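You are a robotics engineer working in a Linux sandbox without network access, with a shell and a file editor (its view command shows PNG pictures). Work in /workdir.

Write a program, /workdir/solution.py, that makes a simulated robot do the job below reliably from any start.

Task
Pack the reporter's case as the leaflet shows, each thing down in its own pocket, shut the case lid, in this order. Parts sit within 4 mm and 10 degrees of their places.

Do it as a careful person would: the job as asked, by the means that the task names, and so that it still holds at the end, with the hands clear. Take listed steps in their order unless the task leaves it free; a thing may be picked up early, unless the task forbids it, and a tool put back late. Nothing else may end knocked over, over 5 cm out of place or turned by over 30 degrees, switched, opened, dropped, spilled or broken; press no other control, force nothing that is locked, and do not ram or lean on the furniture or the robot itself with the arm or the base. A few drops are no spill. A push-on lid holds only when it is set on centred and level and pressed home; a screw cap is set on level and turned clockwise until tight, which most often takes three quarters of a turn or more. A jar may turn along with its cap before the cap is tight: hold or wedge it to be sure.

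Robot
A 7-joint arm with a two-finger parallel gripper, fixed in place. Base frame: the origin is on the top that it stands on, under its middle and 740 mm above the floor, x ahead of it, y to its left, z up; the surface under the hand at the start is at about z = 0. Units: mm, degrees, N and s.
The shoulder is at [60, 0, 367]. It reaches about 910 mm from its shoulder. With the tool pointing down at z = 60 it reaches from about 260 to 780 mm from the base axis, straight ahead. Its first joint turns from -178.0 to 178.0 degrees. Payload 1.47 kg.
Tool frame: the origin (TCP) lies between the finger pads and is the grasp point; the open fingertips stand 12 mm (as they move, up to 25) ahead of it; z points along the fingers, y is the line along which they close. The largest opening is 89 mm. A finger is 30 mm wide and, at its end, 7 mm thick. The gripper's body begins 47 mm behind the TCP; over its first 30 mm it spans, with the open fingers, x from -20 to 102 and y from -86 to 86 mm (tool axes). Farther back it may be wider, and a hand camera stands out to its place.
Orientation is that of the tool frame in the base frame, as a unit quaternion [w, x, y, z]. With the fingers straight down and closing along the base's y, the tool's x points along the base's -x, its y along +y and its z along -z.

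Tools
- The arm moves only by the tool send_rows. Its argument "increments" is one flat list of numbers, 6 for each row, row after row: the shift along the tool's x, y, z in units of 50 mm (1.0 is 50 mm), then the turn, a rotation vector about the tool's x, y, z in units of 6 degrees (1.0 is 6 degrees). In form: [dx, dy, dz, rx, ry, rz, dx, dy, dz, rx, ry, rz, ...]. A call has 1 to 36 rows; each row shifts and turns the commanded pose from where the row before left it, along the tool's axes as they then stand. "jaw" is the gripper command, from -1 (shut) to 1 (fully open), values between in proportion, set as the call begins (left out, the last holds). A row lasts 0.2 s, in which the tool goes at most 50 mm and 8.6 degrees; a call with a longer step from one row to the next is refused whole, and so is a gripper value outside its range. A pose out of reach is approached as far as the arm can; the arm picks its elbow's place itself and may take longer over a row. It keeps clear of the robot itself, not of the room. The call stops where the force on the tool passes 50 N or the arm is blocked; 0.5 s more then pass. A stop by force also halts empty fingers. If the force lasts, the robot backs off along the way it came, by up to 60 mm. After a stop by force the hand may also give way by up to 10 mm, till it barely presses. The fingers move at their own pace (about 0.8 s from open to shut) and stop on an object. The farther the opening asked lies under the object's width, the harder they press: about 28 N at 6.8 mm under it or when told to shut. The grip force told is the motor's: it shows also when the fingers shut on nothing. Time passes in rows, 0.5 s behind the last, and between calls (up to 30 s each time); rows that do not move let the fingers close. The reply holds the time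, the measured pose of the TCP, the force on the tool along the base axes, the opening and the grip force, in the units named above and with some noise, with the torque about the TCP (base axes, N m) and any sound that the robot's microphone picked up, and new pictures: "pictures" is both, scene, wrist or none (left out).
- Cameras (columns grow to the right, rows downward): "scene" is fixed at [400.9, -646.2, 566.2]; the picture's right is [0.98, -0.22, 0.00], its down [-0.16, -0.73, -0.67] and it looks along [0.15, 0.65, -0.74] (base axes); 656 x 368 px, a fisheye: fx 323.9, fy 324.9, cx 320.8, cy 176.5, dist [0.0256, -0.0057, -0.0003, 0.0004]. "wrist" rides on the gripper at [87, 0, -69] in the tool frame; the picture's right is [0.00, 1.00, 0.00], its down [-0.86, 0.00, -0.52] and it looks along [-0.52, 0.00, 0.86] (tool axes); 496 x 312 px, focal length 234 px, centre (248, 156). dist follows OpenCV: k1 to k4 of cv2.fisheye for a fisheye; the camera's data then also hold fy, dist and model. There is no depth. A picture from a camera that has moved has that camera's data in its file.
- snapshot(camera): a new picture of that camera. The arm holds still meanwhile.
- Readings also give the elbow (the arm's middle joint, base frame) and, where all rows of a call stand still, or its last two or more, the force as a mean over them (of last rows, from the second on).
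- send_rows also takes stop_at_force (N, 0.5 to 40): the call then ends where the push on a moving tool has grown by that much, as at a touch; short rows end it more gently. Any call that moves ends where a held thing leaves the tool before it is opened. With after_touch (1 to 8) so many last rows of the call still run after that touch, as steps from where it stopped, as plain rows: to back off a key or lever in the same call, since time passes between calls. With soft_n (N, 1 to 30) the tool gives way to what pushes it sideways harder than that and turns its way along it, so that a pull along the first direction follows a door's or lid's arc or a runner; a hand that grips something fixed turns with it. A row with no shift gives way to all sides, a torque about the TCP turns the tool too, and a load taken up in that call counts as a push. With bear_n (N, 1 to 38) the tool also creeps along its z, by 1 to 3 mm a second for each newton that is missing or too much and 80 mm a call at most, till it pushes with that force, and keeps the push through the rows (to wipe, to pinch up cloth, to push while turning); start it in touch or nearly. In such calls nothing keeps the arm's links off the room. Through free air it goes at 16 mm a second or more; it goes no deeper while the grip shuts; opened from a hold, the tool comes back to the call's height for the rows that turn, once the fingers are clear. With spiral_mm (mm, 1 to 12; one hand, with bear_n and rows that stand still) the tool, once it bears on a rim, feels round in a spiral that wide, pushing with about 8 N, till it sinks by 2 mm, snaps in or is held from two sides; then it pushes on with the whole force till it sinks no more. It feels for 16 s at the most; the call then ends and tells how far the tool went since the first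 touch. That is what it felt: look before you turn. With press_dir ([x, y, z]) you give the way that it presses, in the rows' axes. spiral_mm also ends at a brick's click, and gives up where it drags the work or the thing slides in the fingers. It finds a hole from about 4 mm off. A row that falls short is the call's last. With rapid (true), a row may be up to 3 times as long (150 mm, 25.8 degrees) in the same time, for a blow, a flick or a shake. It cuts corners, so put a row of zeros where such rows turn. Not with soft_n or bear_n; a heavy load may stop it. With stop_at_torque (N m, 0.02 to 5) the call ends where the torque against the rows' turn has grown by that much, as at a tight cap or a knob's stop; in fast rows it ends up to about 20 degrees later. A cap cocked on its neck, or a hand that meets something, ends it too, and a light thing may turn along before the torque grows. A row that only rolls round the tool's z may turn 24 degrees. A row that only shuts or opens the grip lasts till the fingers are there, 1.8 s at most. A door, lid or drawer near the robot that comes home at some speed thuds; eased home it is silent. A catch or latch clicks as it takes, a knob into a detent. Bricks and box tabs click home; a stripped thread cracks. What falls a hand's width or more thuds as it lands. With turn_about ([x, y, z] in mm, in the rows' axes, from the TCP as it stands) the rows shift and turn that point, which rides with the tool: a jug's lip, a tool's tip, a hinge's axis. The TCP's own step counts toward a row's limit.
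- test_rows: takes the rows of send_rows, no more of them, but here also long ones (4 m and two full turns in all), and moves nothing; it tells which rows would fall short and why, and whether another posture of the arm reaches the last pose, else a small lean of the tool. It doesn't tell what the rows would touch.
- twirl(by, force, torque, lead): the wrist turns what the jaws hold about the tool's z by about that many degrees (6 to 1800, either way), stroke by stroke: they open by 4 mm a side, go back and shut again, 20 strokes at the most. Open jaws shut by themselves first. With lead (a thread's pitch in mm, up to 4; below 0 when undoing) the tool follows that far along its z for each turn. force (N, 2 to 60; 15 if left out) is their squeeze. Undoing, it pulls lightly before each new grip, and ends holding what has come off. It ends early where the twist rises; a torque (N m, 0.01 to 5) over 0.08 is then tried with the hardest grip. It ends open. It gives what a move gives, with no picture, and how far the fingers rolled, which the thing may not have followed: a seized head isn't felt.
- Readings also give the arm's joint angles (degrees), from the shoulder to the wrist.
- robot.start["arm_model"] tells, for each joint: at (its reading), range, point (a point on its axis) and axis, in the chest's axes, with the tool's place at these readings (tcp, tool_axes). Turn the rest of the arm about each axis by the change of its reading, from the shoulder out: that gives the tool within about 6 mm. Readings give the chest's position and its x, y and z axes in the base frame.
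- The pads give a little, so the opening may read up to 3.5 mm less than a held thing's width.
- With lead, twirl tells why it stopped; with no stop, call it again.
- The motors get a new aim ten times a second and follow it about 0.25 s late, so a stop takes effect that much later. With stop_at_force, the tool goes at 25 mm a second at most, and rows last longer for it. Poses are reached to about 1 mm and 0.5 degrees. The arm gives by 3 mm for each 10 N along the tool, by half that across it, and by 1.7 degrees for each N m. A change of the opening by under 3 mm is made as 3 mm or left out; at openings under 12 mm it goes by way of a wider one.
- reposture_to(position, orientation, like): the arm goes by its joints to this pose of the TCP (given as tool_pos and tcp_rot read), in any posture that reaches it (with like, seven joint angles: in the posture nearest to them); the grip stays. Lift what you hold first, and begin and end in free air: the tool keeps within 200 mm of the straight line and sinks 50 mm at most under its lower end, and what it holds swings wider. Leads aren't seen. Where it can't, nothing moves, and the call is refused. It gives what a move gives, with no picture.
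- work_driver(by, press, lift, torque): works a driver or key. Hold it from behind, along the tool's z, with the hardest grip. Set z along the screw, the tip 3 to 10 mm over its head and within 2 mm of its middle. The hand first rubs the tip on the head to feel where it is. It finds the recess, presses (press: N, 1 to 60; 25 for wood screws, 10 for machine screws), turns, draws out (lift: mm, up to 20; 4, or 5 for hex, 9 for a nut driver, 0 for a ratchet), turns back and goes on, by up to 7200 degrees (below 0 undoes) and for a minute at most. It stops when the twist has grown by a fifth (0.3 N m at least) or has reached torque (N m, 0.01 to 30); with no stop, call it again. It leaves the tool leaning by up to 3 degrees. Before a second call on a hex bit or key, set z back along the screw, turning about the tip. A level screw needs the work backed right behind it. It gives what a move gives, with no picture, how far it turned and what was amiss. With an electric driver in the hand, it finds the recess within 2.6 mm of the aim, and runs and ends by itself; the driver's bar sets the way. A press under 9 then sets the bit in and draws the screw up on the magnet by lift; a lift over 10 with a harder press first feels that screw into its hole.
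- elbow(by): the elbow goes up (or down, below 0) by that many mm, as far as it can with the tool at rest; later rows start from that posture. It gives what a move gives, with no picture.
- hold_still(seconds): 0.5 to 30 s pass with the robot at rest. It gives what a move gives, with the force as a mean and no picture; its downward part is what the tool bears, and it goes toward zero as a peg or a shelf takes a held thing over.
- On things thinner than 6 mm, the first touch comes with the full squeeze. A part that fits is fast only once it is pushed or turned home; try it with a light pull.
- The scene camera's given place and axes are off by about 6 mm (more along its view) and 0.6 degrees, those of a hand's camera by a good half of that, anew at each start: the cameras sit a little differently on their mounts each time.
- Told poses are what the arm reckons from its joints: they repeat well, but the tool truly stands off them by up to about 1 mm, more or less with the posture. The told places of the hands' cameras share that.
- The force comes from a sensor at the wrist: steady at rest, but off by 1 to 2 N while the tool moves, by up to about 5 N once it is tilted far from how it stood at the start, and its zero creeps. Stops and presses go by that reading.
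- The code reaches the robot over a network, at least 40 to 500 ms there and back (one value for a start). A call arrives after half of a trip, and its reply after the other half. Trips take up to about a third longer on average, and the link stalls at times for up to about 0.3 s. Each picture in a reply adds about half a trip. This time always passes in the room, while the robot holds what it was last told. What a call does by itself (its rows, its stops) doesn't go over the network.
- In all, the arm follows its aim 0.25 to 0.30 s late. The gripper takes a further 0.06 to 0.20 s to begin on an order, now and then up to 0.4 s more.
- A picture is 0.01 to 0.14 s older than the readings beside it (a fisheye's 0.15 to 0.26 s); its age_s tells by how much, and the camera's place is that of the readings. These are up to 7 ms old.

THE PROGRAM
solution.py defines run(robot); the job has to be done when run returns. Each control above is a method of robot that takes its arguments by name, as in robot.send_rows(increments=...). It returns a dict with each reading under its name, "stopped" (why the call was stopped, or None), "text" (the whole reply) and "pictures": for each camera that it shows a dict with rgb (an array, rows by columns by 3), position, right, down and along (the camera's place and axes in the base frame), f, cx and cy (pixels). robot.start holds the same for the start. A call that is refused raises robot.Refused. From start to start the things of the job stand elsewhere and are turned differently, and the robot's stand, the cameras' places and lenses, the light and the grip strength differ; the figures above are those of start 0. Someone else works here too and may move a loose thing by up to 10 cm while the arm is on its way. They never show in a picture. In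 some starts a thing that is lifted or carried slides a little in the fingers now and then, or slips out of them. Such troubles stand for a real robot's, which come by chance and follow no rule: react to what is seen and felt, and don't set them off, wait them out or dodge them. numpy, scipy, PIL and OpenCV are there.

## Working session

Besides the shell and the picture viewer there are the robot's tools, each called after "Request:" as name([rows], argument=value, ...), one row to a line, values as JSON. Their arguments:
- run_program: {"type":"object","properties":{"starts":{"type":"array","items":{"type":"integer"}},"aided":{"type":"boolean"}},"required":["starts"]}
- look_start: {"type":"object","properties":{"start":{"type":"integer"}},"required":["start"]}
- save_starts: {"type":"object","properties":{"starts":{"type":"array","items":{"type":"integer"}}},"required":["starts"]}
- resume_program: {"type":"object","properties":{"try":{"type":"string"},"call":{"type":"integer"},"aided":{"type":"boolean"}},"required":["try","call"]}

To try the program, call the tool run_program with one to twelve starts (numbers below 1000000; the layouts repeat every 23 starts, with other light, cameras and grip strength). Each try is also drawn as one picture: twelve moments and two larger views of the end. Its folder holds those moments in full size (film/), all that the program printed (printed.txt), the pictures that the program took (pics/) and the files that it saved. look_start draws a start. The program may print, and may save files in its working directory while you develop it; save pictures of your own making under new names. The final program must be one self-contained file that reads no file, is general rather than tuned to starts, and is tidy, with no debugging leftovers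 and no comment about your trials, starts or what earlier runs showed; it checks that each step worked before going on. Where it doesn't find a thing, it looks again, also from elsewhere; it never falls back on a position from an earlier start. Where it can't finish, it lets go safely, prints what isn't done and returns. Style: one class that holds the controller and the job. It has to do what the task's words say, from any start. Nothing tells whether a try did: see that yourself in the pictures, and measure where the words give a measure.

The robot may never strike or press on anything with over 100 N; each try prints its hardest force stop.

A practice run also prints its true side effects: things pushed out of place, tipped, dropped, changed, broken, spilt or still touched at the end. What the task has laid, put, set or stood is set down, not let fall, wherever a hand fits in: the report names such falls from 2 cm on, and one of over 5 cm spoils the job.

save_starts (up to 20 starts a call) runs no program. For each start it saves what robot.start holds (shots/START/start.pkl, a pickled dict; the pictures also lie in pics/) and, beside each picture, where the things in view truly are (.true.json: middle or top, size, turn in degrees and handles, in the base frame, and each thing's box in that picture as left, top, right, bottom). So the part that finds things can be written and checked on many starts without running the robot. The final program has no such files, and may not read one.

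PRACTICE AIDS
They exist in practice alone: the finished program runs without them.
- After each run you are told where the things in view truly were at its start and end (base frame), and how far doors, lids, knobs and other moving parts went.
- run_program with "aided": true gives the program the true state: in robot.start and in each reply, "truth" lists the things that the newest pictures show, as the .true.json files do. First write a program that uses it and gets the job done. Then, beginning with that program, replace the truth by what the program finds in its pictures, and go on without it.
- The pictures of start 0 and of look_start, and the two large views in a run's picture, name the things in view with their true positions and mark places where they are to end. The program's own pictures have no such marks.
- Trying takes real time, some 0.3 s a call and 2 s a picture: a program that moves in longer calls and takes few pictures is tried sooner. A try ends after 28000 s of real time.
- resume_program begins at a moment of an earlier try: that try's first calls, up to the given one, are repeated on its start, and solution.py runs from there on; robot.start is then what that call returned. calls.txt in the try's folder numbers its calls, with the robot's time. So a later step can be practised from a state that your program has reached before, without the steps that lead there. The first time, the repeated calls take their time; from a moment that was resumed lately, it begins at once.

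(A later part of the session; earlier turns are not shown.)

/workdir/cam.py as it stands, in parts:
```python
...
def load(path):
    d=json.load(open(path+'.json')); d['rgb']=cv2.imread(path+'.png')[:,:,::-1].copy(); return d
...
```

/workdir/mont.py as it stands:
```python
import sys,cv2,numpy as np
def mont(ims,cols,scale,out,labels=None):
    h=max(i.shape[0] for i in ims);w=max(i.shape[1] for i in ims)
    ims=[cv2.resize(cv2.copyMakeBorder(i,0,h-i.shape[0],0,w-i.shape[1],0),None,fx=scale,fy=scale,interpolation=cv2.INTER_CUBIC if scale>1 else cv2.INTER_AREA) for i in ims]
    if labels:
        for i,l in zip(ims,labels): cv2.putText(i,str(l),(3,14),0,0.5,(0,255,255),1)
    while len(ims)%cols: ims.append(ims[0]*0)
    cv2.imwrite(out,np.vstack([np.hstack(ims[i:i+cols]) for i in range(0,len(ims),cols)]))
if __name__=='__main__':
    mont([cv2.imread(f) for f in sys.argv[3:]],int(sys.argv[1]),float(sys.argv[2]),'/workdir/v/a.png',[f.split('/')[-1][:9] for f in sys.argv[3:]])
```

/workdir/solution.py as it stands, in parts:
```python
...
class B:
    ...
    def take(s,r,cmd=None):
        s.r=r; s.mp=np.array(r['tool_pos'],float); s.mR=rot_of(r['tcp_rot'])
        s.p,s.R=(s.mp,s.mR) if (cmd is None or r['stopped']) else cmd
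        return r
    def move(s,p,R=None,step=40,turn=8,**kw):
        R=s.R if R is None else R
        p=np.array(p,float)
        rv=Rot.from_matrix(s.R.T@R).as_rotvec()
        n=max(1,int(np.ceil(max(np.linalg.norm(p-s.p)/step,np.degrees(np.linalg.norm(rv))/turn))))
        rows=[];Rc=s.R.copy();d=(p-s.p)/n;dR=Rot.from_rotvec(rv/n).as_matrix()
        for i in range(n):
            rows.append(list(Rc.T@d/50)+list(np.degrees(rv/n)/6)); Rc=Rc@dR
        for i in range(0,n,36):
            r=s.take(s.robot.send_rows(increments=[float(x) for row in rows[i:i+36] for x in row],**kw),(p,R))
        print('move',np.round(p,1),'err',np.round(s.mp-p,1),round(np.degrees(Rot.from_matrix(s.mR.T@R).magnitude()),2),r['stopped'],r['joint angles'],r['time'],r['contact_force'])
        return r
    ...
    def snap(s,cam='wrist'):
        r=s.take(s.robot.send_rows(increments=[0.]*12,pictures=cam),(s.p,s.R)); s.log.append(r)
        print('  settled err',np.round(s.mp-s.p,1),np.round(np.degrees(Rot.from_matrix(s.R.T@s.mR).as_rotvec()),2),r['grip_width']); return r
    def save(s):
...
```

View /workdir/v/a.png

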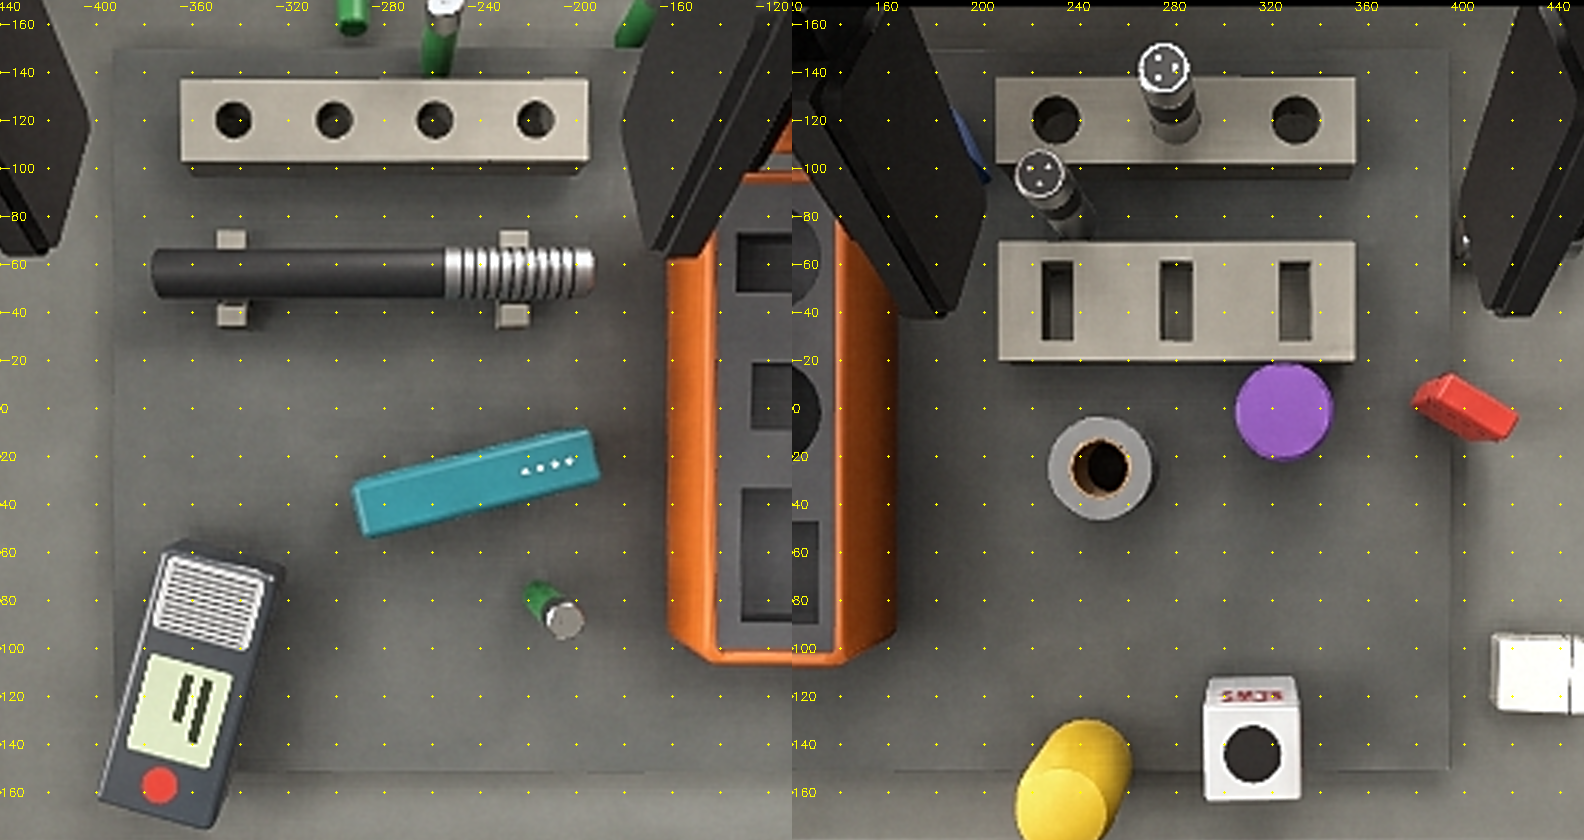

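```bash
cd /workdir; mkdir -p src; cat > src/00_head.py <<'E'
"""Packs the reporter's case as its leaflet shows and shuts the lid.

Lengths are in mm, angles in degrees, poses are 4 x 4 matrices. The case frame lies on the table
under the case, with x from the hinge to the handle and y along the hinge.
"""
from itertools import product
from types import SimpleNamespace as Record

import cv2
import numpy as np
from numpy.linalg import inv, norm
from scipy import ndimage
from scipy.spatial.transform import Rotation

UP = np.array([0.0, 0.0, 1.0])

# The arm: upper arm and forearm as (offset, length), then the wrist, the hand and its camera.
UPPER_ARM, FOREARM = (52.5, 293.0), (-77.5, 342.5)
WRIST_OFFSET, HAND_LENGTH = 76.0, 247.0
FULL_OPENING = 89.0

# The case and the board that it stands on.
BOARD_TOP, FOAM_TOP = 10.0, 48.0
BOARD_SIZE = (300.0, 800.0)
CASE_MIDDLE, CASE_SIZE = (5.0, 0.0, 30.0), (190.0, 310.0, 40.0)
HINGE, LID_OPEN = (-94.0, 0.0, 50.0), 105.0
LID_PARTS = [((99, 0, 18), (190, 310, 36)), ((202, 0, 17), (16, 70, 14))]
RACKS = [((-120, -280, 19), (34, 170, 18)), ((-120, 280, 19), (36, 150, 18)),
         ((-45, 280, 19), (50, 150, 18))]
CRADLE = [((-56, -226, 19), (37, 12, 18)), ((-56, -344, 19), (37, 12, 18))]
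FINGER_NOTCH = ((-55, -52), (52, 36))

# The parts, in their own frames: z is the axis of a round part and points up in a packed box.
SHAPES = {
    "battery": ("box", (100, 24, 30)), "microphone": ("round", (21, 21, 180)),
    "recorder": ("box", (108, 50, 30)), "cell": ("round", (14, 14, 49)),
    "adaptor": ("round", (19, 19, 52)), "white wallet": ("box", (32, 12, 42)),
    "blue wallet": ("box", (32, 12, 42)), "red wallet": ("box", (32, 12, 42)),
    "cube": ("box", (38, 38, 34)), "muff": ("round", (40, 40, 46)),
    "pod": ("round", (40, 40, 26)), "tape": ("round", (42, 42, 25)),
}

# The leaflet's steps: for each pocket its part, its middle (x, y) and the height of its floor.
LEAFLET = [
    [("battery", -3, -86, 34), ("microphone", -55, -52, 34), ("recorder", 59, -86, 34)],
    [("cell", x, -3, 20) for x in (-15, 15, 45, 75)] + [("adaptor", x, 35, 20) for x in (-11, 29, 69)],
    [("white wallet", 73, 73, 26), ("blue wallet", 32, 73, 26), ("red wallet", -9, 73, 26)],
    [("cube", 65, 124, 32), ("muff", 3, 124, 24), ("pod", -57, 124, 37), ("tape", -57, 68, 37)],
]


class CasePacker:
    """The controller and the job."""

    def __init__(self, robot):
        self.robot = robot
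        model = robot.start["arm_model"]
        self.shoulder = np.add(robot.start["chest position"], model["point"][0])
        self.joint_range = np.array(model["range"], float)
        self.note(robot.start)
        self.aim = self.tool.copy()
        self.mount = np.eye(4)
        self.first_view = self.make_view(robot.start["pictures"]["wrist"])
        self.lens = inv(self.tool) @ self.first_view.told
        self.case = self.board = None
        self.lid_angle = LID_OPEN
        self.things = []
        self.held = None
        self.steps = [[Record(kind=kind, x=x, y=y, floor=floor, thing=None)
                       for kind, x, y, floor in step] for step in LEAFLET]
        self.pockets = [pocket for step in self.steps for pocket in step]

E
cat > src/10_geom.py <<'E'
    # ------------------------------------------------------------------ geometry

    @staticmethod
    def shift(x, y, z):
        pose = np.eye(4)
        pose[:3, 3] = x, y, z
        return pose

    @staticmethod
    def turn(x=0.0, y=0.0, z=0.0):
        """The pose that turns by this rotation vector."""
        pose = np.eye(4)
        pose[:3, :3] = cv2.Rodrigues(np.radians([x, y, z]))[0]
        return pose

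    @staticmethod
    def carry(pose, points):
        """Points taken from a frame (or a stack of frames) into its parent frame."""
        points = np.asarray(points, float)
        origin = pose[..., :3, 3] if points.ndim == 1 else pose[..., None, :3, 3]
        return points @ np.swapaxes(pose[..., :3, :3], -1, -2) + origin

    @staticmethod
    def angle(a, b):
        return np.degrees(np.arccos(np.clip(np.dot(a, b) / norm(a) / norm(b), -1, 1)))

    @staticmethod
    def turn_between(a, b):
        """The rotation vector from pose a to pose b, in the axes of a."""
        return Rotation.from_matrix(a[:3, :3].T @ b[:3, :3]).as_rotvec(degrees=True)

    def nudged(self, pose, change):
        """The pose shifted along, and turned on the spot about, the base axes."""
        moved = self.turn(*change[3:]) @ pose
        moved[:3, 3] = pose[:3, 3] + change[:3]
        return moved

    def solid(self, pose, size, shape="box"):
        return Record(pose=pose, inward=inv(pose), half=np.array(size, float) / 2, round=shape == "round")

    def body(self, kind, pose):
        shape, size = SHAPES[kind]
        return self.solid(pose, size, shape)

    def distance(self, solid, points):
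        """How far each point lies outside a solid (below 0: inside)."""
        local = np.abs(self.carry(solid.inward, points))
        z = local[..., 2] - solid.half[2]
        if solid.round:
            x = np.hypot(local[..., 0], local[..., 1]) - solid.half[0]
            y = np.minimum(x, 0)
        else:
            x, y = local[..., 0] - solid.half[0], local[..., 1] - solid.half[1]
        outside = np.sqrt(np.maximum(x, 0) ** 2 + np.maximum(y, 0) ** 2 + np.maximum(z, 0) ** 2)
        return outside + np.minimum(np.maximum(np.maximum(x, y), z), 0)

    def hidden(self, eye, points, solids, margin=1.0):
        """Which points have a solid between them and the eye."""
        covered = np.zeros(len(points), bool)
        for solid in solids:
            start = self.carry(solid.inward, eye)
            way = self.carry(solid.inward, points) - start + 1e-9
            half = solid.half + margin
            ends = np.array([(-half - start) / way, (half - start) / way])
            enter, leave = ends.min(0).max(1), ends.max(0).min(1)
            if solid.round:
                square = (way[:, :2] ** 2).sum(1)
                nearest = -way[:, :2] @ start[:2] / square
                chord = np.sqrt(np.maximum(nearest ** 2 - (start[:2] @ start[:2] - half[0] ** 2) / square, 0))
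                enter, leave = np.maximum(enter, nearest - chord), np.minimum(leave, nearest + chord)
            covered |= (enter < leave) & (leave > 0) & (enter < 1 - (2 + 3 * margin) / norm(way, axis=1))
        return covered

    def lid_pose(self, angle):
        return self.case @ self.shift(*HINGE) @ self.turn(y=-angle)

    def lid_solids(self):
        return [self.solid(self.lid_pose(self.lid_angle) @ self.shift(*at), size) for at, size in LID_PARTS]

    def fixtures(self, lid=True):
        """The case, the racks, the leaflet and the robot's own stand."""
        leaflet = self.board @ self.shift(-269, -339, 0) @ self.turn(z=-10) @ self.turn(y=-30)
        solids = [self.solid(self.case @ self.shift(*CASE_MIDDLE), CASE_SIZE),
                  self.solid(leaflet @ self.shift(-10, 0, 150), (30, 430, 310)),
                  self.solid(self.shift(0, 0, 50), (280, 300, 100)),
                  self.solid(self.shift(*self.shoulder[:2], 250), (140, 140, 320), "round")]
        solids += [self.solid(self.board @ self.shift(*at), size) for at, size in RACKS + CRADLE]
        return solids + (self.lid_solids() if lid else [])

    def ground(self):
        return [self.solid(self.shift(0, 0, -500), (4000, 4000, 1000)),
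                self.solid(self.board, BOARD_SIZE + (2 * BOARD_TOP,))]

    def obstacles(self, but=None):
        others = [thing for thing in self.things if thing is not but and thing is not self.held]
        return self.fixtures() + [self.body(thing.kind, thing.pose) for thing in others]

E
cat > src/20_arm.py <<'E'
    # ------------------------------------------------------------------ the arm's shape and reach

    def links(self, joints):
        """The tool's pose and the places of the elbow and the wrist at these joint angles."""
        elbow = (self.shift(*self.shoulder) @ self.turn(z=joints[0]) @ self.turn(y=joints[1])
                 @ self.turn(z=joints[2]) @ self.shift(UPPER_ARM[0], 0, UPPER_ARM[1]))
        wrist = elbow @ self.turn(y=joints[3]) @ self.shift(FOREARM[0], 0, FOREARM[1])
        tool = (wrist @ self.turn(z=joints[4]) @ self.turn(y=joints[5])
                @ self.shift(-WRIST_OFFSET, 0, HAND_LENGTH) @ self.turn(z=joints[6] + 180))
        return tool, elbow[:3, 3], wrist[:3, 3]

    def postures(self, tools):
        """For a stack of tool poses: the joint angles with the elbow up, and whether they are usable."""
        axis = tools[:, :3, 2]
        flange = tools[:, :3, 3] - HAND_LENGTH * axis - self.shoulder
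        upper, fore = norm(UPPER_ARM), norm(FOREARM)
        outward = np.cross(axis, np.cross(UP, flange))
        outward /= norm(outward, axis=1, keepdims=True) + 1e-9
        sideways = np.cross(axis, outward)

        def fold(swing):
            offset = np.cos(swing)[:, None] * outward + np.sin(swing)[:, None] * sideways
            wrist = flange - WRIST_OFFSET * offset
            span = norm(wrist, axis=1)
            bend = np.arccos(np.clip((span ** 2 - upper ** 2 - fore ** 2) / (2 * upper * fore), -1, 1))
            first = np.arctan2(wrist[:, 1], wrist[:, 0])
            lean = np.arccos(wrist[:, 2] / span) - np.arctan2(fore * np.sin(bend), upper + fore * np.cos(bend))
            slope = lean + bend - np.arctan2(*FOREARM)
            radial = np.c_[np.cos(first), np.sin(first), 0 * first]
            along = np.sin(slope)[:, None] * radial + np.cos(slope)[:, None] * UP
            elbow = upper * (np.sin(lean)[:, None] * radial + np.cos(lean)[:, None] * UP)
            pivot = np.cross(offset, axis)
            return Record(offset=offset, wrist=wrist, span=span, first=first, lean=lean, slope=slope,
                          along=along, across=np.cross(UP, radial), elbow=elbow, pivot=pivot,
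                          skew=(along * pivot).sum(1))

        def about(line, a, b):
            return np.arctan2((np.cross(a, b) * line).sum(1), (a * b).sum(1))

        swing = np.zeros(len(tools))
        for _ in range(8):
            skew = fold(swing).skew
            swing -= np.clip(skew * 1e-3 / (fold(swing + 1e-3).skew - skew + 1e-12), -0.4, 0.4)
        arm = fold(swing)
        second = arm.lean - np.arctan2(*UPPER_ARM)
        joints = np.degrees(np.c_[arm.first, second, 0 * second, arm.slope - second,
                                  about(arm.along, arm.across, arm.pivot), about(arm.pivot, arm.along, axis),
                                  about(axis, arm.offset, tools[:, :3, 0])])
        usable = ((np.abs(arm.skew) < 1e-3) & (arm.span < upper + fore - 6) & (np.abs(joints[:, 4]) < 100)
                  & (joints[:, 1] > -40) & (joints > self.joint_range[:, 0] + 6).all(1)
                  & (joints < self.joint_range[:, 1] - 6).all(1))
        return Record(joints=joints, usable=usable, span=arm.span,
                      elbow=arm.elbow + self.shoulder, wrist=arm.wrist + self.shoulder)

    @staticmethod
    def tip(opening):
        """How far the fingertips stand ahead of the TCP: they swing on links 55 mm long."""
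        return np.sqrt(55.0 ** 2 - (opening / 2 - 9) ** 2) - 29.9

    def finger_balls(self, opening):
        """Balls (x, y, z, radius) that outline the fingers and their links in the tool frame."""
        y, z = opening / 2, self.tip(opening)
        balls = [(x, y + out, z - back, 1) for x in (-14, -7, 0, 7, 14) for out, back in ((1, 1), (6, 1))]
        balls += [(x, y + 3.5, z - back, 3.5) for x in (-11.5, 11.5) for back in (8, 16, 24, 32)]
        balls += [(x, y + 12, z - back, 2) for x in (-7, 0, 7) for back in (9.5, 18, 27)]
        balls += [(x, y + out, z - back, 8) for x in (-9, 9) for out, back in ((10, 38), (18, 50), (27, 61))]
        balls += [(0, y + 29, z - 76, 12), (0, (y + 64) / 2, (z - 167) / 2, 14)]
        balls = np.array(balls, float)
        return np.vstack([balls, balls * (1, -1, 1, 1)])

    def hand_balls(self, opening):
        balls = [(0, y, -67, 20) for y in (-32, -11, 11, 32)] + [(0, y, -95, 32) for y in (-22, 0, 22)]
        balls += [(0, y, -125, 39) for y in (-10, 10)] + [(0, 0, z, 50) for z in (-165, -205, -245, -270)]
        balls += [(87, 0, -72, 22), (72, 0, -95, 12), (55, 0, -115, 12)]
        return np.vstack([self.finger_balls(opening), balls])

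    def part_balls(self, kind, pose):
        """Points on the edges of a part, as balls without radius."""
        shape, size = SHAPES[kind]
        half = np.array(size) / 2
        levels = np.linspace(-1, 1, 2 + size[2] // 15)
        if shape == "round":
            points = [(np.cos(a), np.sin(a), z) for a in np.arange(8) * np.pi / 4 for z in levels]
        else:
            points = list(product(np.linspace(-1, 1, 2 + size[0] // 15), (-1, 0, 1), (-1, 1)))
        return np.c_[self.carry(pose, points * half), np.zeros(len(points))]

    def room(self, centres, radii, solids, enough=30.0):
        """For each of several sets of balls, its least distance from the solids, up to enough."""
        least = np.full(len(centres), enough)
        low, high = (centres - radii[:, None]).min(1), (centres + radii[:, None]).max(1)
        for solid in solids:
            middle, extent = solid.pose[:3, 3], np.abs(solid.pose[:3, :3]) @ solid.half
            gap = np.maximum(low - middle - extent, middle - extent - high).max(1)
            near = (gap < least) & (least > -10)
            if near.any():
                least[near] = np.minimum(least[near], (self.distance(solid, centres[near]) - radii).min(1))
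        return least

    def hand_room(self, tools, balls, solids, enough=30.0):
        return self.room(self.carry(tools, balls[:, :3]), balls[:, 3], solids, enough)

    def arm_room(self, elbows, wrists, solids):
        share = np.linspace(0, 1, 7)[None, :, None]
        return self.room(wrists[:, None] * (1 - share) + elbows[:, None] * share, np.full(7, 62.0), solids)

E
cat > src/30_move.py <<'E'
    # ------------------------------------------------------------------ moving

    def note(self, reply):
        """Keeps the readings of a reply."""
        w, x, y, z = reply["tcp_rot"]
        self.tool = self.shift(*reply["tool_pos"])
        self.tool[:3, :3] = Rotation.from_quat([x, y, z, w]).as_matrix()
        self.joints = np.array(reply["joint angles"], float)
        self.opening = reply["grip_width"]
        self.force = np.array(reply["contact_force"], float)
        return reply

    def follow(self, poses, **options):
        """Sends one row for each pose. The rows count from the last commanded pose, self.aim."""
        reply = None
        for first in range(0, len(poses), 36):
            rows = []
            for pose in poses[first:first + 36]:
                rows += list((inv(self.aim) @ pose)[:3, 3] / 50) + list(self.turn_between(self.aim, pose) / 6)
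                self.aim = pose
            reply = self.note(self.robot.send_rows(increments=[float(value) for value in rows], **options))
            if reply["stopped"] or norm(self.aim[:3, 3] - self.tool[:3, 3]) > 15:
                self.aim = self.tool.copy()
                break
        return reply

    def line(self, start, goal, step):
        """Poses along the straight way from start to goal, one for each row."""
        way, turn = goal[:3, 3] - start[:3, 3], self.turn_between(start, goal)
        count = int(np.ceil(max(norm(way) / step, norm(turn) / 6, 1)))
        shares = np.arange(1, count + 1) / count
        return [self.shift(*way * share) @ start @ self.turn(*turn * share) for share in shares]

    def glide(self, goal, step=20.0, **options):
        return self.follow(self.line(self.aim, goal, step), **options)

    def pause(self, rows=1, **options):
        return self.follow([self.aim] * rows, **options)

    def set_jaws(self, opening):
        return self.pause(jaw=float(np.clip(2 * opening / FULL_OPENING - 1, -1, 1)))

    def settle(self, goal, within=0.25):
        """Takes out what the arm stands off a goal that it has been sent to."""
        for _ in range(3):
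            off, turn = goal[:3, 3] - self.tool[:3, 3], self.turn_between(self.tool, goal)
            if norm(off) < within and norm(turn) < 0.4:
                break
            self.glide(self.shift(*off) @ self.aim @ self.turn(*turn))

    def load_balls(self):
        """The hand with what it holds."""
        balls = self.hand_balls(self.opening)
        return np.vstack([balls, self.part_balls(self.held.kind, self.held.grip)]) if self.held else balls

    def swing_room(self, start, end, balls, solids):
        """How close the arm comes to things while its joints go evenly from start to end."""
        reach = norm(self.links(start)[0][:3, 3] - self.links(end)[0][:3, 3])
        count = 3 + int(max(reach / 12, np.abs(end - start).max() / 6))
        tools, elbows, wrists = map(np.array, zip(*map(self.links, np.linspace(start, end, count))))
        return np.minimum(self.hand_room(tools, balls, solids), self.arm_room(elbows, wrists, solids))

    def route(self, goal):
        """Stations (pose, joints) of the shortest way to the goal that keeps clear of everything."""
        balls, solids = self.load_balls(), self.obstacles() + self.ground()

        def raised(pose, height, ahead):
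            back = max(0.0, ahead - self.carry(inv(self.case), pose[:3, 3])[0])
            return self.shift(*(UP * max(0.0, height - pose[2, 3]) + back * self.case[:3, 0])) @ pose

        ways = [[goal]]
        for height, ahead in product((130, 180, 250, 330), (-999, 40)):
            leave, arrive = raised(self.tool, height, ahead), raised(goal, height, ahead)
            ways += [[leave, goal], [arrive, goal], [leave, arrive, goal]]
        best, best_room = None, -np.inf
        for way in ways:
            arm = self.postures(np.array(way))
            if not arm.usable.all():
                continue
            joints = [self.joints, *arm.joints]
            room = np.concatenate([self.swing_room(a, b, balls, solids) for a, b in zip(joints, joints[1:])])
            order = np.arange(len(room))
            wanted = np.minimum(20, np.minimum(room[0] - 2 + 2 * order, room[-1] - 2 + 2 * order[::-1]))
            if (room - wanted).min() > best_room:
                best, best_room = list(zip(way, arm.joints)), (room - wanted).min()
            if best_room >= 0:
                break
        return best if best_room > -12 else None

    def travel(self, goal):
        """Goes through free air to a pose, with the elbow up. Tells whether it got there."""
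        stations = self.route(goal)
        return stations is not None and all(self.swing(pose, joints) for pose, joints in stations)

    def swing(self, pose, joints):
        x, y, z, w = Rotation.from_matrix(pose[:3, :3]).as_quat().tolist()
        try:
            reply = self.note(self.robot.reposture_to(position=pose[:3, 3].tolist(), orientation=[w, x, y, z],
                                                      like=joints.tolist()))
        except self.robot.Refused as e:
            print('REFUSED', e)  # DEV
            return False
        arrived = not reply["stopped"] and norm(self.tool[:3, 3] - pose[:3, 3]) < 5
        self.aim = pose.copy() if arrived else self.tool.copy()
        return arrived

E
cat > src/40_see.py <<'E'
    # ------------------------------------------------------------------ pictures

    def make_view(self, picture):
        """A hand-camera picture, scaled so that its usual grey is 1 in each colour, with its camera."""
        told = self.shift(*picture["position"])
        axes = np.array([picture["right"], picture["down"], picture["along"]], float).T
        told[:3, :3] = Rotation.from_matrix(axes).as_matrix()
        image = cv2.GaussianBlur(picture["rgb"].astype(np.float32), (0, 0), 0.7) + 4
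        pixels = image[::4, ::4].reshape(-1, 3)
        tint = pixels / pixels.mean(1, keepdims=True)
        spread = np.ptp(tint, axis=1)
        grey = spread <= max(0.35, np.percentile(spread, 20))
        image /= np.median(tint[grey], axis=0) * np.median(pixels[grey])
        return Record(image=image, told=told, focal=picture["f"], tool=self.tool.copy(), opening=self.opening,
                      centre=np.array([picture["cx"] - 0.5, picture["cy"] - 0.5]))

    def look(self):
        return self.make_view(self.pause(pictures="wrist")["pictures"]["wrist"])

    def eye(self, view):
        return (view.told @ self.mount)[:3, 3]

    def project(self, view, points, mount=None):
        local = self.carry(inv(view.told @ (self.mount if mount is None else mount)), points)
        return local[..., :2] / np.maximum(local[..., 2:], 1) * view.focal + view.centre

    @staticmethod
    def sample(image, pixels, smooth=cv2.INTER_LINEAR):
        """The image's values at a list or a grid of pixel places."""
        places = np.asarray(pixels, np.float32)
        values = cv2.remap(image, places if places.ndim == 3 else places[None], None, smooth,
                           borderMode=cv2.BORDER_REPLICATE)
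        return values if places.ndim == 3 else values[0]

    def finger_solids(self, view):
        y, z = view.opening / 2, self.tip(view.opening)
        parts = [(y + 3.5, z - 20, (31, 7, 40)), (y + 9, z - 28, (18, 10, 40)), (y + 18, z - 66, (36, 44, 64))]
        return [self.solid(view.tool @ self.shift(0, side * out, ahead), size)
                for side in (-1, 1) for out, ahead, size in parts]

    def in_sight(self, view, points, solids):
        pixels = self.project(view, points)
        inside = ((pixels > 4) & (pixels < np.array(view.image.shape[1::-1]) - 5)).all(1)
        return inside & ~self.hidden(self.eye(view), points, solids + self.finger_solids(view))

    def viewpoint(self, target, offset):
        """A free tool pose that shows the target from about this offset, or None."""
        poses, costs = [], []
        homeward = (self.shoulder - target) * (1, 1, 0)
        for pull, rise, roll, low in product((0, 0.25, -0.25, 0.5, 0.8, 1.2), (0, 0.3), range(0, 360, 20), (8, 18)):
            eye = target + offset + norm(offset) * (pull * homeward / norm(homeward) + rise * UP)
            along = (target - eye) / norm(target - eye)
            right = np.cross([np.cos(np.radians(roll)), np.sin(np.radians(roll)), 0], along)
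            camera = self.shift(*(target - along * norm(offset) * (1 + rise)))
            camera[:3, :3] = np.c_[right, np.cross(along, right), along * norm(right)] / norm(right)
            poses.append(camera @ self.turn(x=-low) @ inv(self.lens))
            costs.append(200 * abs(pull) + 150 * rise + low)
        poses = np.array(poses)
        arm = self.postures(poses)
        costs = costs + 0.15 * np.abs(arm.joints - self.joints).max(1) + 60 * (1 + poses[:, 2, 2])
        order = [i for i in np.argsort(costs) if arm.usable[i] and arm.joints[i, 5] > 15][:150]
        if not order:
            return None
        solids = self.obstacles() + [self.solid(self.shift(0, 0, 0), (4000, 4000, 130))]
        room = np.minimum(self.hand_room(poses[order], self.load_balls(), solids),
                          self.arm_room(arm.elbow[order], arm.wrist[order], solids))
        return poses[order][room > 25][0] if (room > 25).any() else None

    def look_at(self, target, offset):
        """A picture of a point from about this offset (case axes), in a list; empty if out of reach."""
        pose = self.viewpoint(np.asarray(target, float), self.case[:3, :3] @ offset)
        return [self.look()] if pose is not None and self.travel(pose) else []

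    def find_edges(self, view, pixels, normals, reach, rising=False):
        """Along each normal: how far off the clearest near edge lies, and its strength."""
        steps = np.arange(-reach - 1, reach + 1.1, 0.5)
        profile = self.sample(view.image, pixels[:, None] + normals[:, None] * steps[:, None], cv2.INTER_CUBIC)
        change = profile[:, 2:] - profile[:, :-2]
        slope = change.mean(2) if rising else np.sqrt((change ** 2).mean(2))
        before, middle, after = slope[:, :-2], slope[:, 1:-1], slope[:, 2:]
        steps = steps[2:-2]
        peaks = (middle >= before) & (middle > after) & (middle > 0)
        merit = np.sqrt(np.clip(middle, 0, 0.25)) * peaks * np.exp(-0.7 * (steps / reach) ** 2)
        best = np.arange(len(pixels)), merit.argmax(1)
        curve = np.minimum(before[best] + after[best] - 2 * middle[best], -1e-6)
        offsets = steps[best[1]] + np.clip(0.25 * (before[best] - after[best]) / curve, -0.25, 0.25)
        return offsets, middle[best] * peaks[best]

    @staticmethod
    def descend(misses, count, scale, stiffness):
        """One robust Gauss-Newton step for count parameters that start at zero."""
        now = misses(np.zeros(count))
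        slopes = np.array([(misses(step) - now) / 0.01 for step in 0.01 * np.eye(count)]).T
        change = np.zeros(count)
        for _ in range(4):
            weighted = slopes.T / (1 + ((now + slopes @ change) / scale) ** 2)
            change = -np.linalg.solve(weighted @ slopes + stiffness * np.eye(count), weighted @ now)
        return change

E
cat > src/50_case.py <<'E'
    # ------------------------------------------------------------------ finding the case

    def pocket_rims(self):
        """Points on the rims of the empty pockets and their outward normals, in the case frame."""
        points, normals = [], []
        for pocket in self.pockets:
            if pocket.thing:
                continue
            shape, size = SHAPES[pocket.kind]
            if shape == "round" and pocket.kind != "microphone":
                around = np.arange(20) * np.pi / 10
                outward = np.c_[np.cos(around), np.sin(around)]
                rim = outward * (size[0] / 2 + 1)
            else:
                half = np.array(size[1:] if shape == "round" else size[:2]) / 2 + 1
                outward = np.repeat([(1, 0), (-1, 0), (0, 1), (0, -1)], 6, axis=0)
                rim = (outward + outward[:, ::-1] * np.tile((-0.8, -0.55, -0.3, 0.3, 0.55, 0.8), 4)[:, None]) * half
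            points.append(np.c_[rim + (pocket.x, pocket.y), np.full(len(rim), FOAM_TOP)])
            normals.append(np.c_[outward, np.zeros(len(rim))])
        return (np.vstack(points), np.vstack(normals)) if points else (np.zeros((0, 3)),) * 2

    @staticmethod
    def orange(image):
        red, green, blue = np.moveaxis(image, -1, 0)
        return (red > 1.25 * green) & (green > 1.2 * blue) & (red > 0.6)

    def spot_case(self, view):
        """The case's rough pose: where the pattern of dark pockets in an orange rim matches best."""
        pitch = 3.0
        ahead = np.arange(-450, 450, pitch)
        ray = view.told[:3, 2]
        middle = self.eye(view) - 0.6 * ray * self.eye(view)[2] / ray[2]
        grid = np.stack(np.meshgrid(middle[0] + ahead, middle[1] + ahead, FOAM_TOP), -1)[:, :, 0]
        pixels = self.project(view, grid)
        seen = ((pixels > 0) & (pixels < view.image.shape[1::-1])).all(2)
        plan = self.sample(view.image, pixels)
        light = np.log(plan.mean(2))
        dark = np.clip(ndimage.grey_closing(light, 11) - light, 0, 0.5) * seen
        orange = (self.orange(plan) & seen).astype(np.float32)
        cells = (np.arange(129) - 64) * pitch
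        points = np.stack(np.meshgrid(cells, cells, 0.0), -1)[:, :, 0]
        inside = self.distance(self.solid(self.shift(*CASE_MIDDLE[:2], 0), CASE_SIZE[:2] + (999,)), points)
        holes = sum(self.distance(self.body(p.kind, self.shift(p.x, p.y, 0)), points) < 1
                    for p in self.pockets if p.kind in ("cell", "adaptor") or "wallet" in p.kind)
        patch = ndimage.binary_dilation(holes, iterations=3)
        holes = ((holes - holes[patch].mean()) * patch / holes.sum()).astype(np.float32)
        rim, foam = np.abs(inside + 2) < 3, inside < -10
        frame = (rim / rim.sum() - 2 * foam / foam.sum()).astype(np.float32)
        best = (-np.inf, None)
        for yaw in range(0, 360, 3):
            spin = cv2.getRotationMatrix2D((64, 64), -yaw, 1)
            match = sum(weight * cv2.filter2D(image, -1, cv2.warpAffine(pattern, spin, (129, 129)),
                                              borderType=cv2.BORDER_CONSTANT)
                        for weight, image, pattern in ((5, dark, holes), (1, orange, frame)))
            at = np.unravel_index(match.argmax(), match.shape)
            if match[at] > best[0]:
                best = match[at], self.shift(*grid[at][:2], 0) @ self.turn(z=yaw)
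        return best[1]

    def fit_case(self, case, views, reaches, solids=(), calibrate=False):
        """Fits the case's pose, and if asked the camera's mount, to the pocket rims in the views.

        Returns both, the share of the rim points in sight that lie on an edge, and their number.
        """
        points, normals = self.pocket_rims()
        mount, share, count = self.mount, 0.0, 0

        def changed(change):
            turned = mount @ self.shift(*change[3:6]) @ self.turn(*change[6:]) if calibrate else mount
            return self.nudged(case, (*change[:2], 0, 0, 0, change[2])), turned

        def misses(change):
            pose, turned = changed(change)
            return np.concatenate([(self.project(view, self.carry(pose, rim), turned) * across).sum(1) - edge
                                   for view, rim, across, edge in found])

        for reach in reaches:
            found, total = [], 0
            for view in views:
                seen = self.in_sight(view, self.carry(case, points), list(solids))
                if not seen.any():
                    continue
                pixels = self.project(view, self.carry(case, points[seen]), mount)
                along = self.project(view, self.carry(case, (points + 0.1 * np.cross(UP, normals))[seen]), mount)
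                across = (along - pixels)[:, ::-1] * (-1, 1) / norm(along - pixels, axis=1, keepdims=True)
                offsets, strength = self.find_edges(view, pixels, across, reach, rising=True)
                clear = strength > 0.025
                found.append((view, points[seen][clear], across[clear], ((pixels * across).sum(1) + offsets)[clear]))
                total += seen.sum()
            if total < 12:
                return case, mount, 0.0, 0
            change = self.descend(misses, 9 if calibrate else 3, 0.2 * reach, 0.05)
            count = int((np.abs(misses(change)) < 0.8).sum())
            share = count / total
            case, mount = changed(change)
        return case, mount, share, count

    def find_case(self):
        """Finds the case, looking round from high up if need be, and calibrates the camera on it."""
        view = self.first_view
        for bearing in (0, 45, -45, 90, -90, 135, -135, None):
            case, _, share, count = self.fit_case(self.spot_case(view), [view], (4, 3, 2, 2))
            if share > 0.55 and count > 150:
                break
            if bearing is None:
                return False
            pose = (self.shift(*self.shoulder[:2], 400) @ self.turn(z=bearing) @ self.shift(480, 0, 0)
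                    @ self.turn(x=180) @ self.turn(y=20))
            self.swing(pose, self.postures(pose[None]).joints[0])
            view = self.look()
        self.case = self.board = case
        self.set_jaws(0)
        views = []
        for x, y, z, yaw in ((40, 0, 230, 0), (35, 70, 150, 75), (35, -70, 150, -75)):
            if self.travel(case @ self.shift(x, y, z) @ self.turn(z=yaw) @ self.turn(x=180)):
                views.append(self.look())
        if len(views) < 2:
            return False
        self.case, self.mount, share, _ = self.fit_case(case, views + [view], (9, 7, 5, 3, 2, 2), calibrate=True)
        self.board = self.case.copy()
        print('case', self.case[:3, 3].round(2), self.turn_between(np.eye(4), self.case).round(2), 'mount', self.mount[:3, 3].round(2), self.turn_between(np.eye(4), self.mount).round(2), round(share, 2))  # DEV
        return share > 0.6

E
cat > build.sh <<'E'
#!/bin/bash
# usage: build.sh [dev tail]   (no argument: final, DEV lines stripped)
cd /workdir
cat src/[0-8]*.py > packer.py
if [ -n "$1" ]; then cat packer.py dev/common.py "$1" > solution.py; else cat packer.py src/99_tail.py | grep -v '# DEV$' > solution.py; fi
python3 -m py_compile solution.py
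E
chmod +x build.sh; cat src/[0-8]*.py > packer.py
cat > t_case.py <<'E'
from packer import *
import pickle,time
for s in range(26):
    r=Record(start=pickle.load(open(f'shots/{s}/start.pkl','rb')))
    p=CasePacker(r);t=time.time()
    c0=p.spot_case(p.first_view)
    c,_,sh,n=p.fit_case(c0,[p.first_view],(4,3,2,2))
    T=p.links(p.joints)[0]
    print(s,c[:2,3].round(1),p.turn_between(np.eye(4),c)[2].round(1),round(sh,2),n,round(time.time()-t,1),'fk',(T[:3,3]-p.tool[:3,3]).round(1),p.turn_between(T,p.tool).round(1))
rng=np.random.default_rng(0)
J=rng.uniform([-90,-20,0,40,-60,15,-160],[90,70,0,160,60,120,160],(200,7))
T=np.array([p.links(j)[0] for j in J]);a=p.postures(T);print(a.usable.mean(),(abs(a.joints-J).max(1)<.1).mean(), max(abs(p.links(j)[0]-t).max() for j,t,u in zip(a.joints,T,a.usable) if u))
E
python3 t_case.py
```

```text
0 [ 391.1 -233. ] 0.2 0.64 237 1.0 fk [ 0.1 -0.3  0.3] [-0.1  0.   0. ]
1 [ 384.8 -234.7] 0.1 0.87 314 1.0 fk [0.2 0.  0.2] [-0.  0.  0.]
2 [337.4 384.3] 89.4 0.63 176 1.0 fk [-0.3 -0.2 -0.3] [-0.1 -0.  -0. ]
3 [ 384.8 -234.8] 0.2 0.86 317 1.0 fk [-0.4 -0.2 -0.3] [-0.   0.   0.1]
4 [439.3 104.6] 44.7 0.91 334 1.0 fk [ 0.2  0.  -0.5] [-0.1  0.   0. ]
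5 [332.8 385.2] 89.8 0.83 306 1.0 fk [0.3 0.2 0.1] [ 0.2 -0.  -0.1]
6 [ 390.  -231.9] 0.1 0.85 312 0.9 fk [0.6 0.2 0.2] [-0.1  0.1  0. ]
7 [ 381.9 -235.9] -0.3 0.89 329 0.9 fk [-0.5 -0.  -0.2] [ 0.  0. -0.]
8 [ 435.2 -280.8] 0.3 0.89 327 0.9 fk [-0.1  0.7 -0.1] [0.1 0.1 0.2]
9 [474.3 135.4] 44.8 0.76 271 0.9 fk [-0.4 -0.  -0.5] [-0. -0. -0.]
10 [547.2  72. ] 44.9 0.91 327 0.9 fk [ 0.3 -0.5 -0. ] [-0.  0.  0.]
11 [474.6  70.7] 45.0 0.67 224 0.8 fk [-0.1 -0.5 -0.4] [0. 0. 0.]
12 [335.4 382. ] 90.1 0.89 326 0.9 fk [ 0.4 -0.4 -0.2] [-0.  0. -0.]
13 [514.6  96.9] 44.7 0.71 258 1.0 fk [ 0.1 -0.1 -0.2] [ 0. -0. -0.]
14 [472.9 141.1] 45.0 0.89 329 1.0 fk [0.1 0.2 0. ] [-0.   0.1  0. ]
15 [474.6 139.6] 44.9 0.95 312 1.0 fk [0.2 0.4 0.1] [ 0.1  0.1 -0. ]
16 [478.3 145.9] 44.9 0.85 298 1.0 fk [ 0.2  0.2 -0.4] [-0.  -0.1  0.1]
17 [ 386.8 -236. ] 0.1 0.84 310 0.9 fk [ 0.3  0.5 -0.6] [ 0.   0.  -0.1]
18 [ 374.6 -240.9] -0.2 0.77 282 0.9 fk [ 0.4  0.1 -0.1] [ 0.  -0.   0.1]
19 [477.8  70.2] 44.8 0.9 330 0.9 fk [-0.4 -0.1 -0.9] [-0.1 -0.   0.1]
20 [473.9 146.7] 45.1 0.9 330 0.9 fk [-0.3 -0.6  0.3] [ 0.   0.  -0.1]
21 [ 379.9 -237.3] -0.1 0.8 276 0.9 fk [ 0.2 -0.4 -0. ] [ 0.1  0.  -0.1]
22 [481.7 144.6] 44.6 0.88 324 0.9 fk [ 0.3 -0.4 -0.4] [ 0.  -0.  -0.1]
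23 [ 387.3 -234.6] -0.1 0.8 294 0.9 fk [ 0.5  0.2 -0.6] [0.1 0.  0. ]
24 [ 382.8 -232.6] 0.2 0.89 272 0.9 fk [ 0.   0.2 -0.2] [-0.  0. -0.]
25 [335.8 383. ] 89.8 0.9 330 0.9 fk [ 0.4 -0.2 -0.3] [-0.  0. -0.]
0.995 0.995 1.1189285942236893e-08
```

```bash
cd /workdir; cat > dev/common.py <<'E'

import pickle, time as _time, traceback
class Spy:
    """Dev wrapper: logs every call and reply."""
    def __init__(s, robot):
        s._r = robot; s.start = robot.start; s.Refused = robot.Refused; s.log = [('start', {}, robot.start)]; s.truth = robot.start.get('truth'); s.t = 0
    def __getattr__(s, name):
        f = getattr(s._r, name)
        def g(**kw):
            r = f(**kw); s.log.append((name, kw, r))
            if r.get('truth'): s.truth = r['truth']
            s.t = r.get('time', s.t)
            if r.get('stopped'): print('  #%d STOP' % (len(s.log) - 1), name, r['stopped'][:110], r.get('contact_force'))
            for l in r['text'].split('\n'):
                if 'sound' in l or 'heard' in l: print('  #%d' % (len(s.log) - 1), l)
            return r
        return g
    def save(s):
        pickle.dump(s.log, open('log.pkl', 'wb'))
E
cat > dev/collect.py <<'E'
def run(robot):
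    robot = Spy(robot); p = CasePacker(robot)
    try:
        print(p.find_case(), robot.t)
        for side, y in ((-1, -290), (1, 310)):
            for x, dy, off in ((-60, 0, (110, -20, 300)), (-50, -30, (20, 150, 290)), (20, 0, (0, 60, 380)), (60, 0, (-110, 0, 300)), (60, 0, (40, -140, 290))):
                t0 = _time.time()
                v = p.look_at(p.carry(p.board, (x, y + side * dy, 20)), np.multiply(off, (1, side, 1)))
                print(len(robot.log), len(v), p.carry(inv(p.case), p.eye(v[0])).round() if v else None, p.joints, robot.t, (p.tool[:3,3]-p.aim[:3,3]).round(1), round(_time.time() - t0, 1))
    finally:
        robot.save(); pickle.dump((p.case, p.mount), open('cal.pkl', 'wb'))
E
./build.sh dev/collect.py
```

```text
(no output)
```

Request:
run_program(starts=[12], aided=true)

```text
start 12: the program ran to its end; ended at 47 s after 27 calls; force stops 0; side effects: none; picture: runs/006_start12/film.png
truly, at the start (base frame, mm): field recorder middle [710.0, 519.0, 25.0], turned 72.0 degrees; interview microphone middle [620.0, 329.0, 26.0], turned -180.0 degrees; teal battery pack middle [704.0, 418.0, 25.0], turned 20.0 degrees; green spare cell middle [538.0, 227.0, 35.0], turned 46.0 degrees; green spare cell middle [553.0, 409.0, 35.0], turned -25.0 degrees; green spare cell middle [601.0, 229.0, 35.0], turned 92.0 degrees; green spare cell middle [514.0, 365.0, 35.0], turned -134.0 degrees; barrel adaptor middle [0.0, 406.0, 36.0], turned -107.0 degrees; barrel adaptor middle [-48.0, 316.0, 36.0], turned 130.0 degrees; barrel adaptor middle [52.0, 294.0, 36.0], turned 22.0 degrees; red card wallet middle [6.0, 303.0, 31.0], turned -99.0 degrees; blue card wallet middle [-33.0, 473.0, 31.0], turned 156.0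 degrees; white card wallet middle [11.0, 502.0, 31.0], turned -81.0 degrees; gaffer tape roll middle [109.0, 435.0, 23.0], turned 43.0 degrees; purple earphone pod middle [140.0, 500.0, 23.0], turned 89.0 degrees; yellow wind muff middle [74.0, 528.0, 33.0], turned -9.0 degrees
truly, at the end (base frame, mm): field recorder middle [710.0, 519.0, 25.0], turned 72.0 degrees; interview microphone middle [620.0, 329.0, 26.0], turned -180.0 degrees; teal battery pack middle [704.0, 418.0, 25.0], turned 20.0 degrees; green spare cell middle [538.0, 227.0, 35.0], turned 46.0 degrees; green spare cell middle [553.0, 409.0, 35.0], turned -25.0 degrees; green spare cell middle [601.0, 229.0, 35.0], turned 92.0 degrees; green spare cell middle [514.0, 365.0, 35.0], turned -134.0 degrees; barrel adaptor middle [0.0, 406.0, 36.0], turned -107.0 degrees; barrel adaptor middle [-48.0, 316.0, 36.0], turned 130.0 degrees; red card wallet middle [6.0, 303.0, 31.0], turned -99.0 degrees; blue card wallet middle [-33.0, 473.0, 31.0], turned 156.0 degrees; white card wallet middle [11.0, 502.0, 31.0], turned -81.0 degrees; gaffer tape roll middle [109.0, 435.0, 23.0], turned 43.0 degrees; purple earphone pod middle [140.0, 500.0, 23.0], turned 89.0 degrees; yellow wind muff middle [74.0, 528.0, 33.0], turned -9.0 degrees; news cube middle [-54.0, 390.0, 27.0], turned -76.0 degrees
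case [335.12 385.17   0.  ] [ 0.    0.   89.97] mount [ 3.5  -1.49  4.03] [-0.12 -0.09  0.17] 0.87
True 13.9
10 1 [  46. -273.  317.] [ 40.2  27.7   0.3  99.7 -27.   42.1  16.8] 16.6 [ 0.4 -0.1 -0.3] 2.1
12 1 [ -33. -410.  305.] [26.6 54.1  0.1 48.9  7.  80.2  5. ] 19.8 [ 0.   0.5 -0.3] 2.8
14 1 [  17. -352.  396.] [34.6 31.7  0.2 80.7 -0.9 52.7 15.8] 22.5 [ 0.1 -0.2 -0. ] 2.2
16 1 [ -52. -290.  315.] [ 37.8  25.2  -0.8 108.9 -10.1  21.5  68.7] 25.7 [ 0.2 -0.   0.3] 2.5
18 1 [ 101. -155.  307.] [ 39.8  23.4   1.9 113.5  -9.5  16.7 -52.8] 30.1 [-0.1  0.3 -0.1] 2.9
20 1 [ 50. 288. 315.] [ 86.8 -17.3   1.  150.   11.8  45.6 -20.3] 33.0 [-0.2 -0.1 -0.1] 2.3
22 1 [-26. 427. 306.] [102.6 -21.6   2.4 153.5  -8.3  45.2 -49. ] 35.7 [-0.3 -0.   0. ] 1.9
24 1 [ 23. 368. 396.] [ 91.7 -28.3   0.9 151.6  12.8  42.2 -56.8] 38.2 [ 0.3  0.1 -0.2] 2.0
26 1 [-48. 314. 316.] [  86.5   -4.    -0.6  136.5   15.5   49.  -164.7] 42.5 [-0.2 -0.   0.1] 3.1
28 1 [101. 169. 305.] [ 72.3   0.4  -4.9 138.9  47.8  47.  -63.2] 46.6 [-0.2  0.1 -0.2] 2.9
```

```bash
cd /workdir; python3 mont.py 3 1.1 $(ls runs/006_start12/pics/*wrist.png | tail -12)
```

```text
(no output)
```

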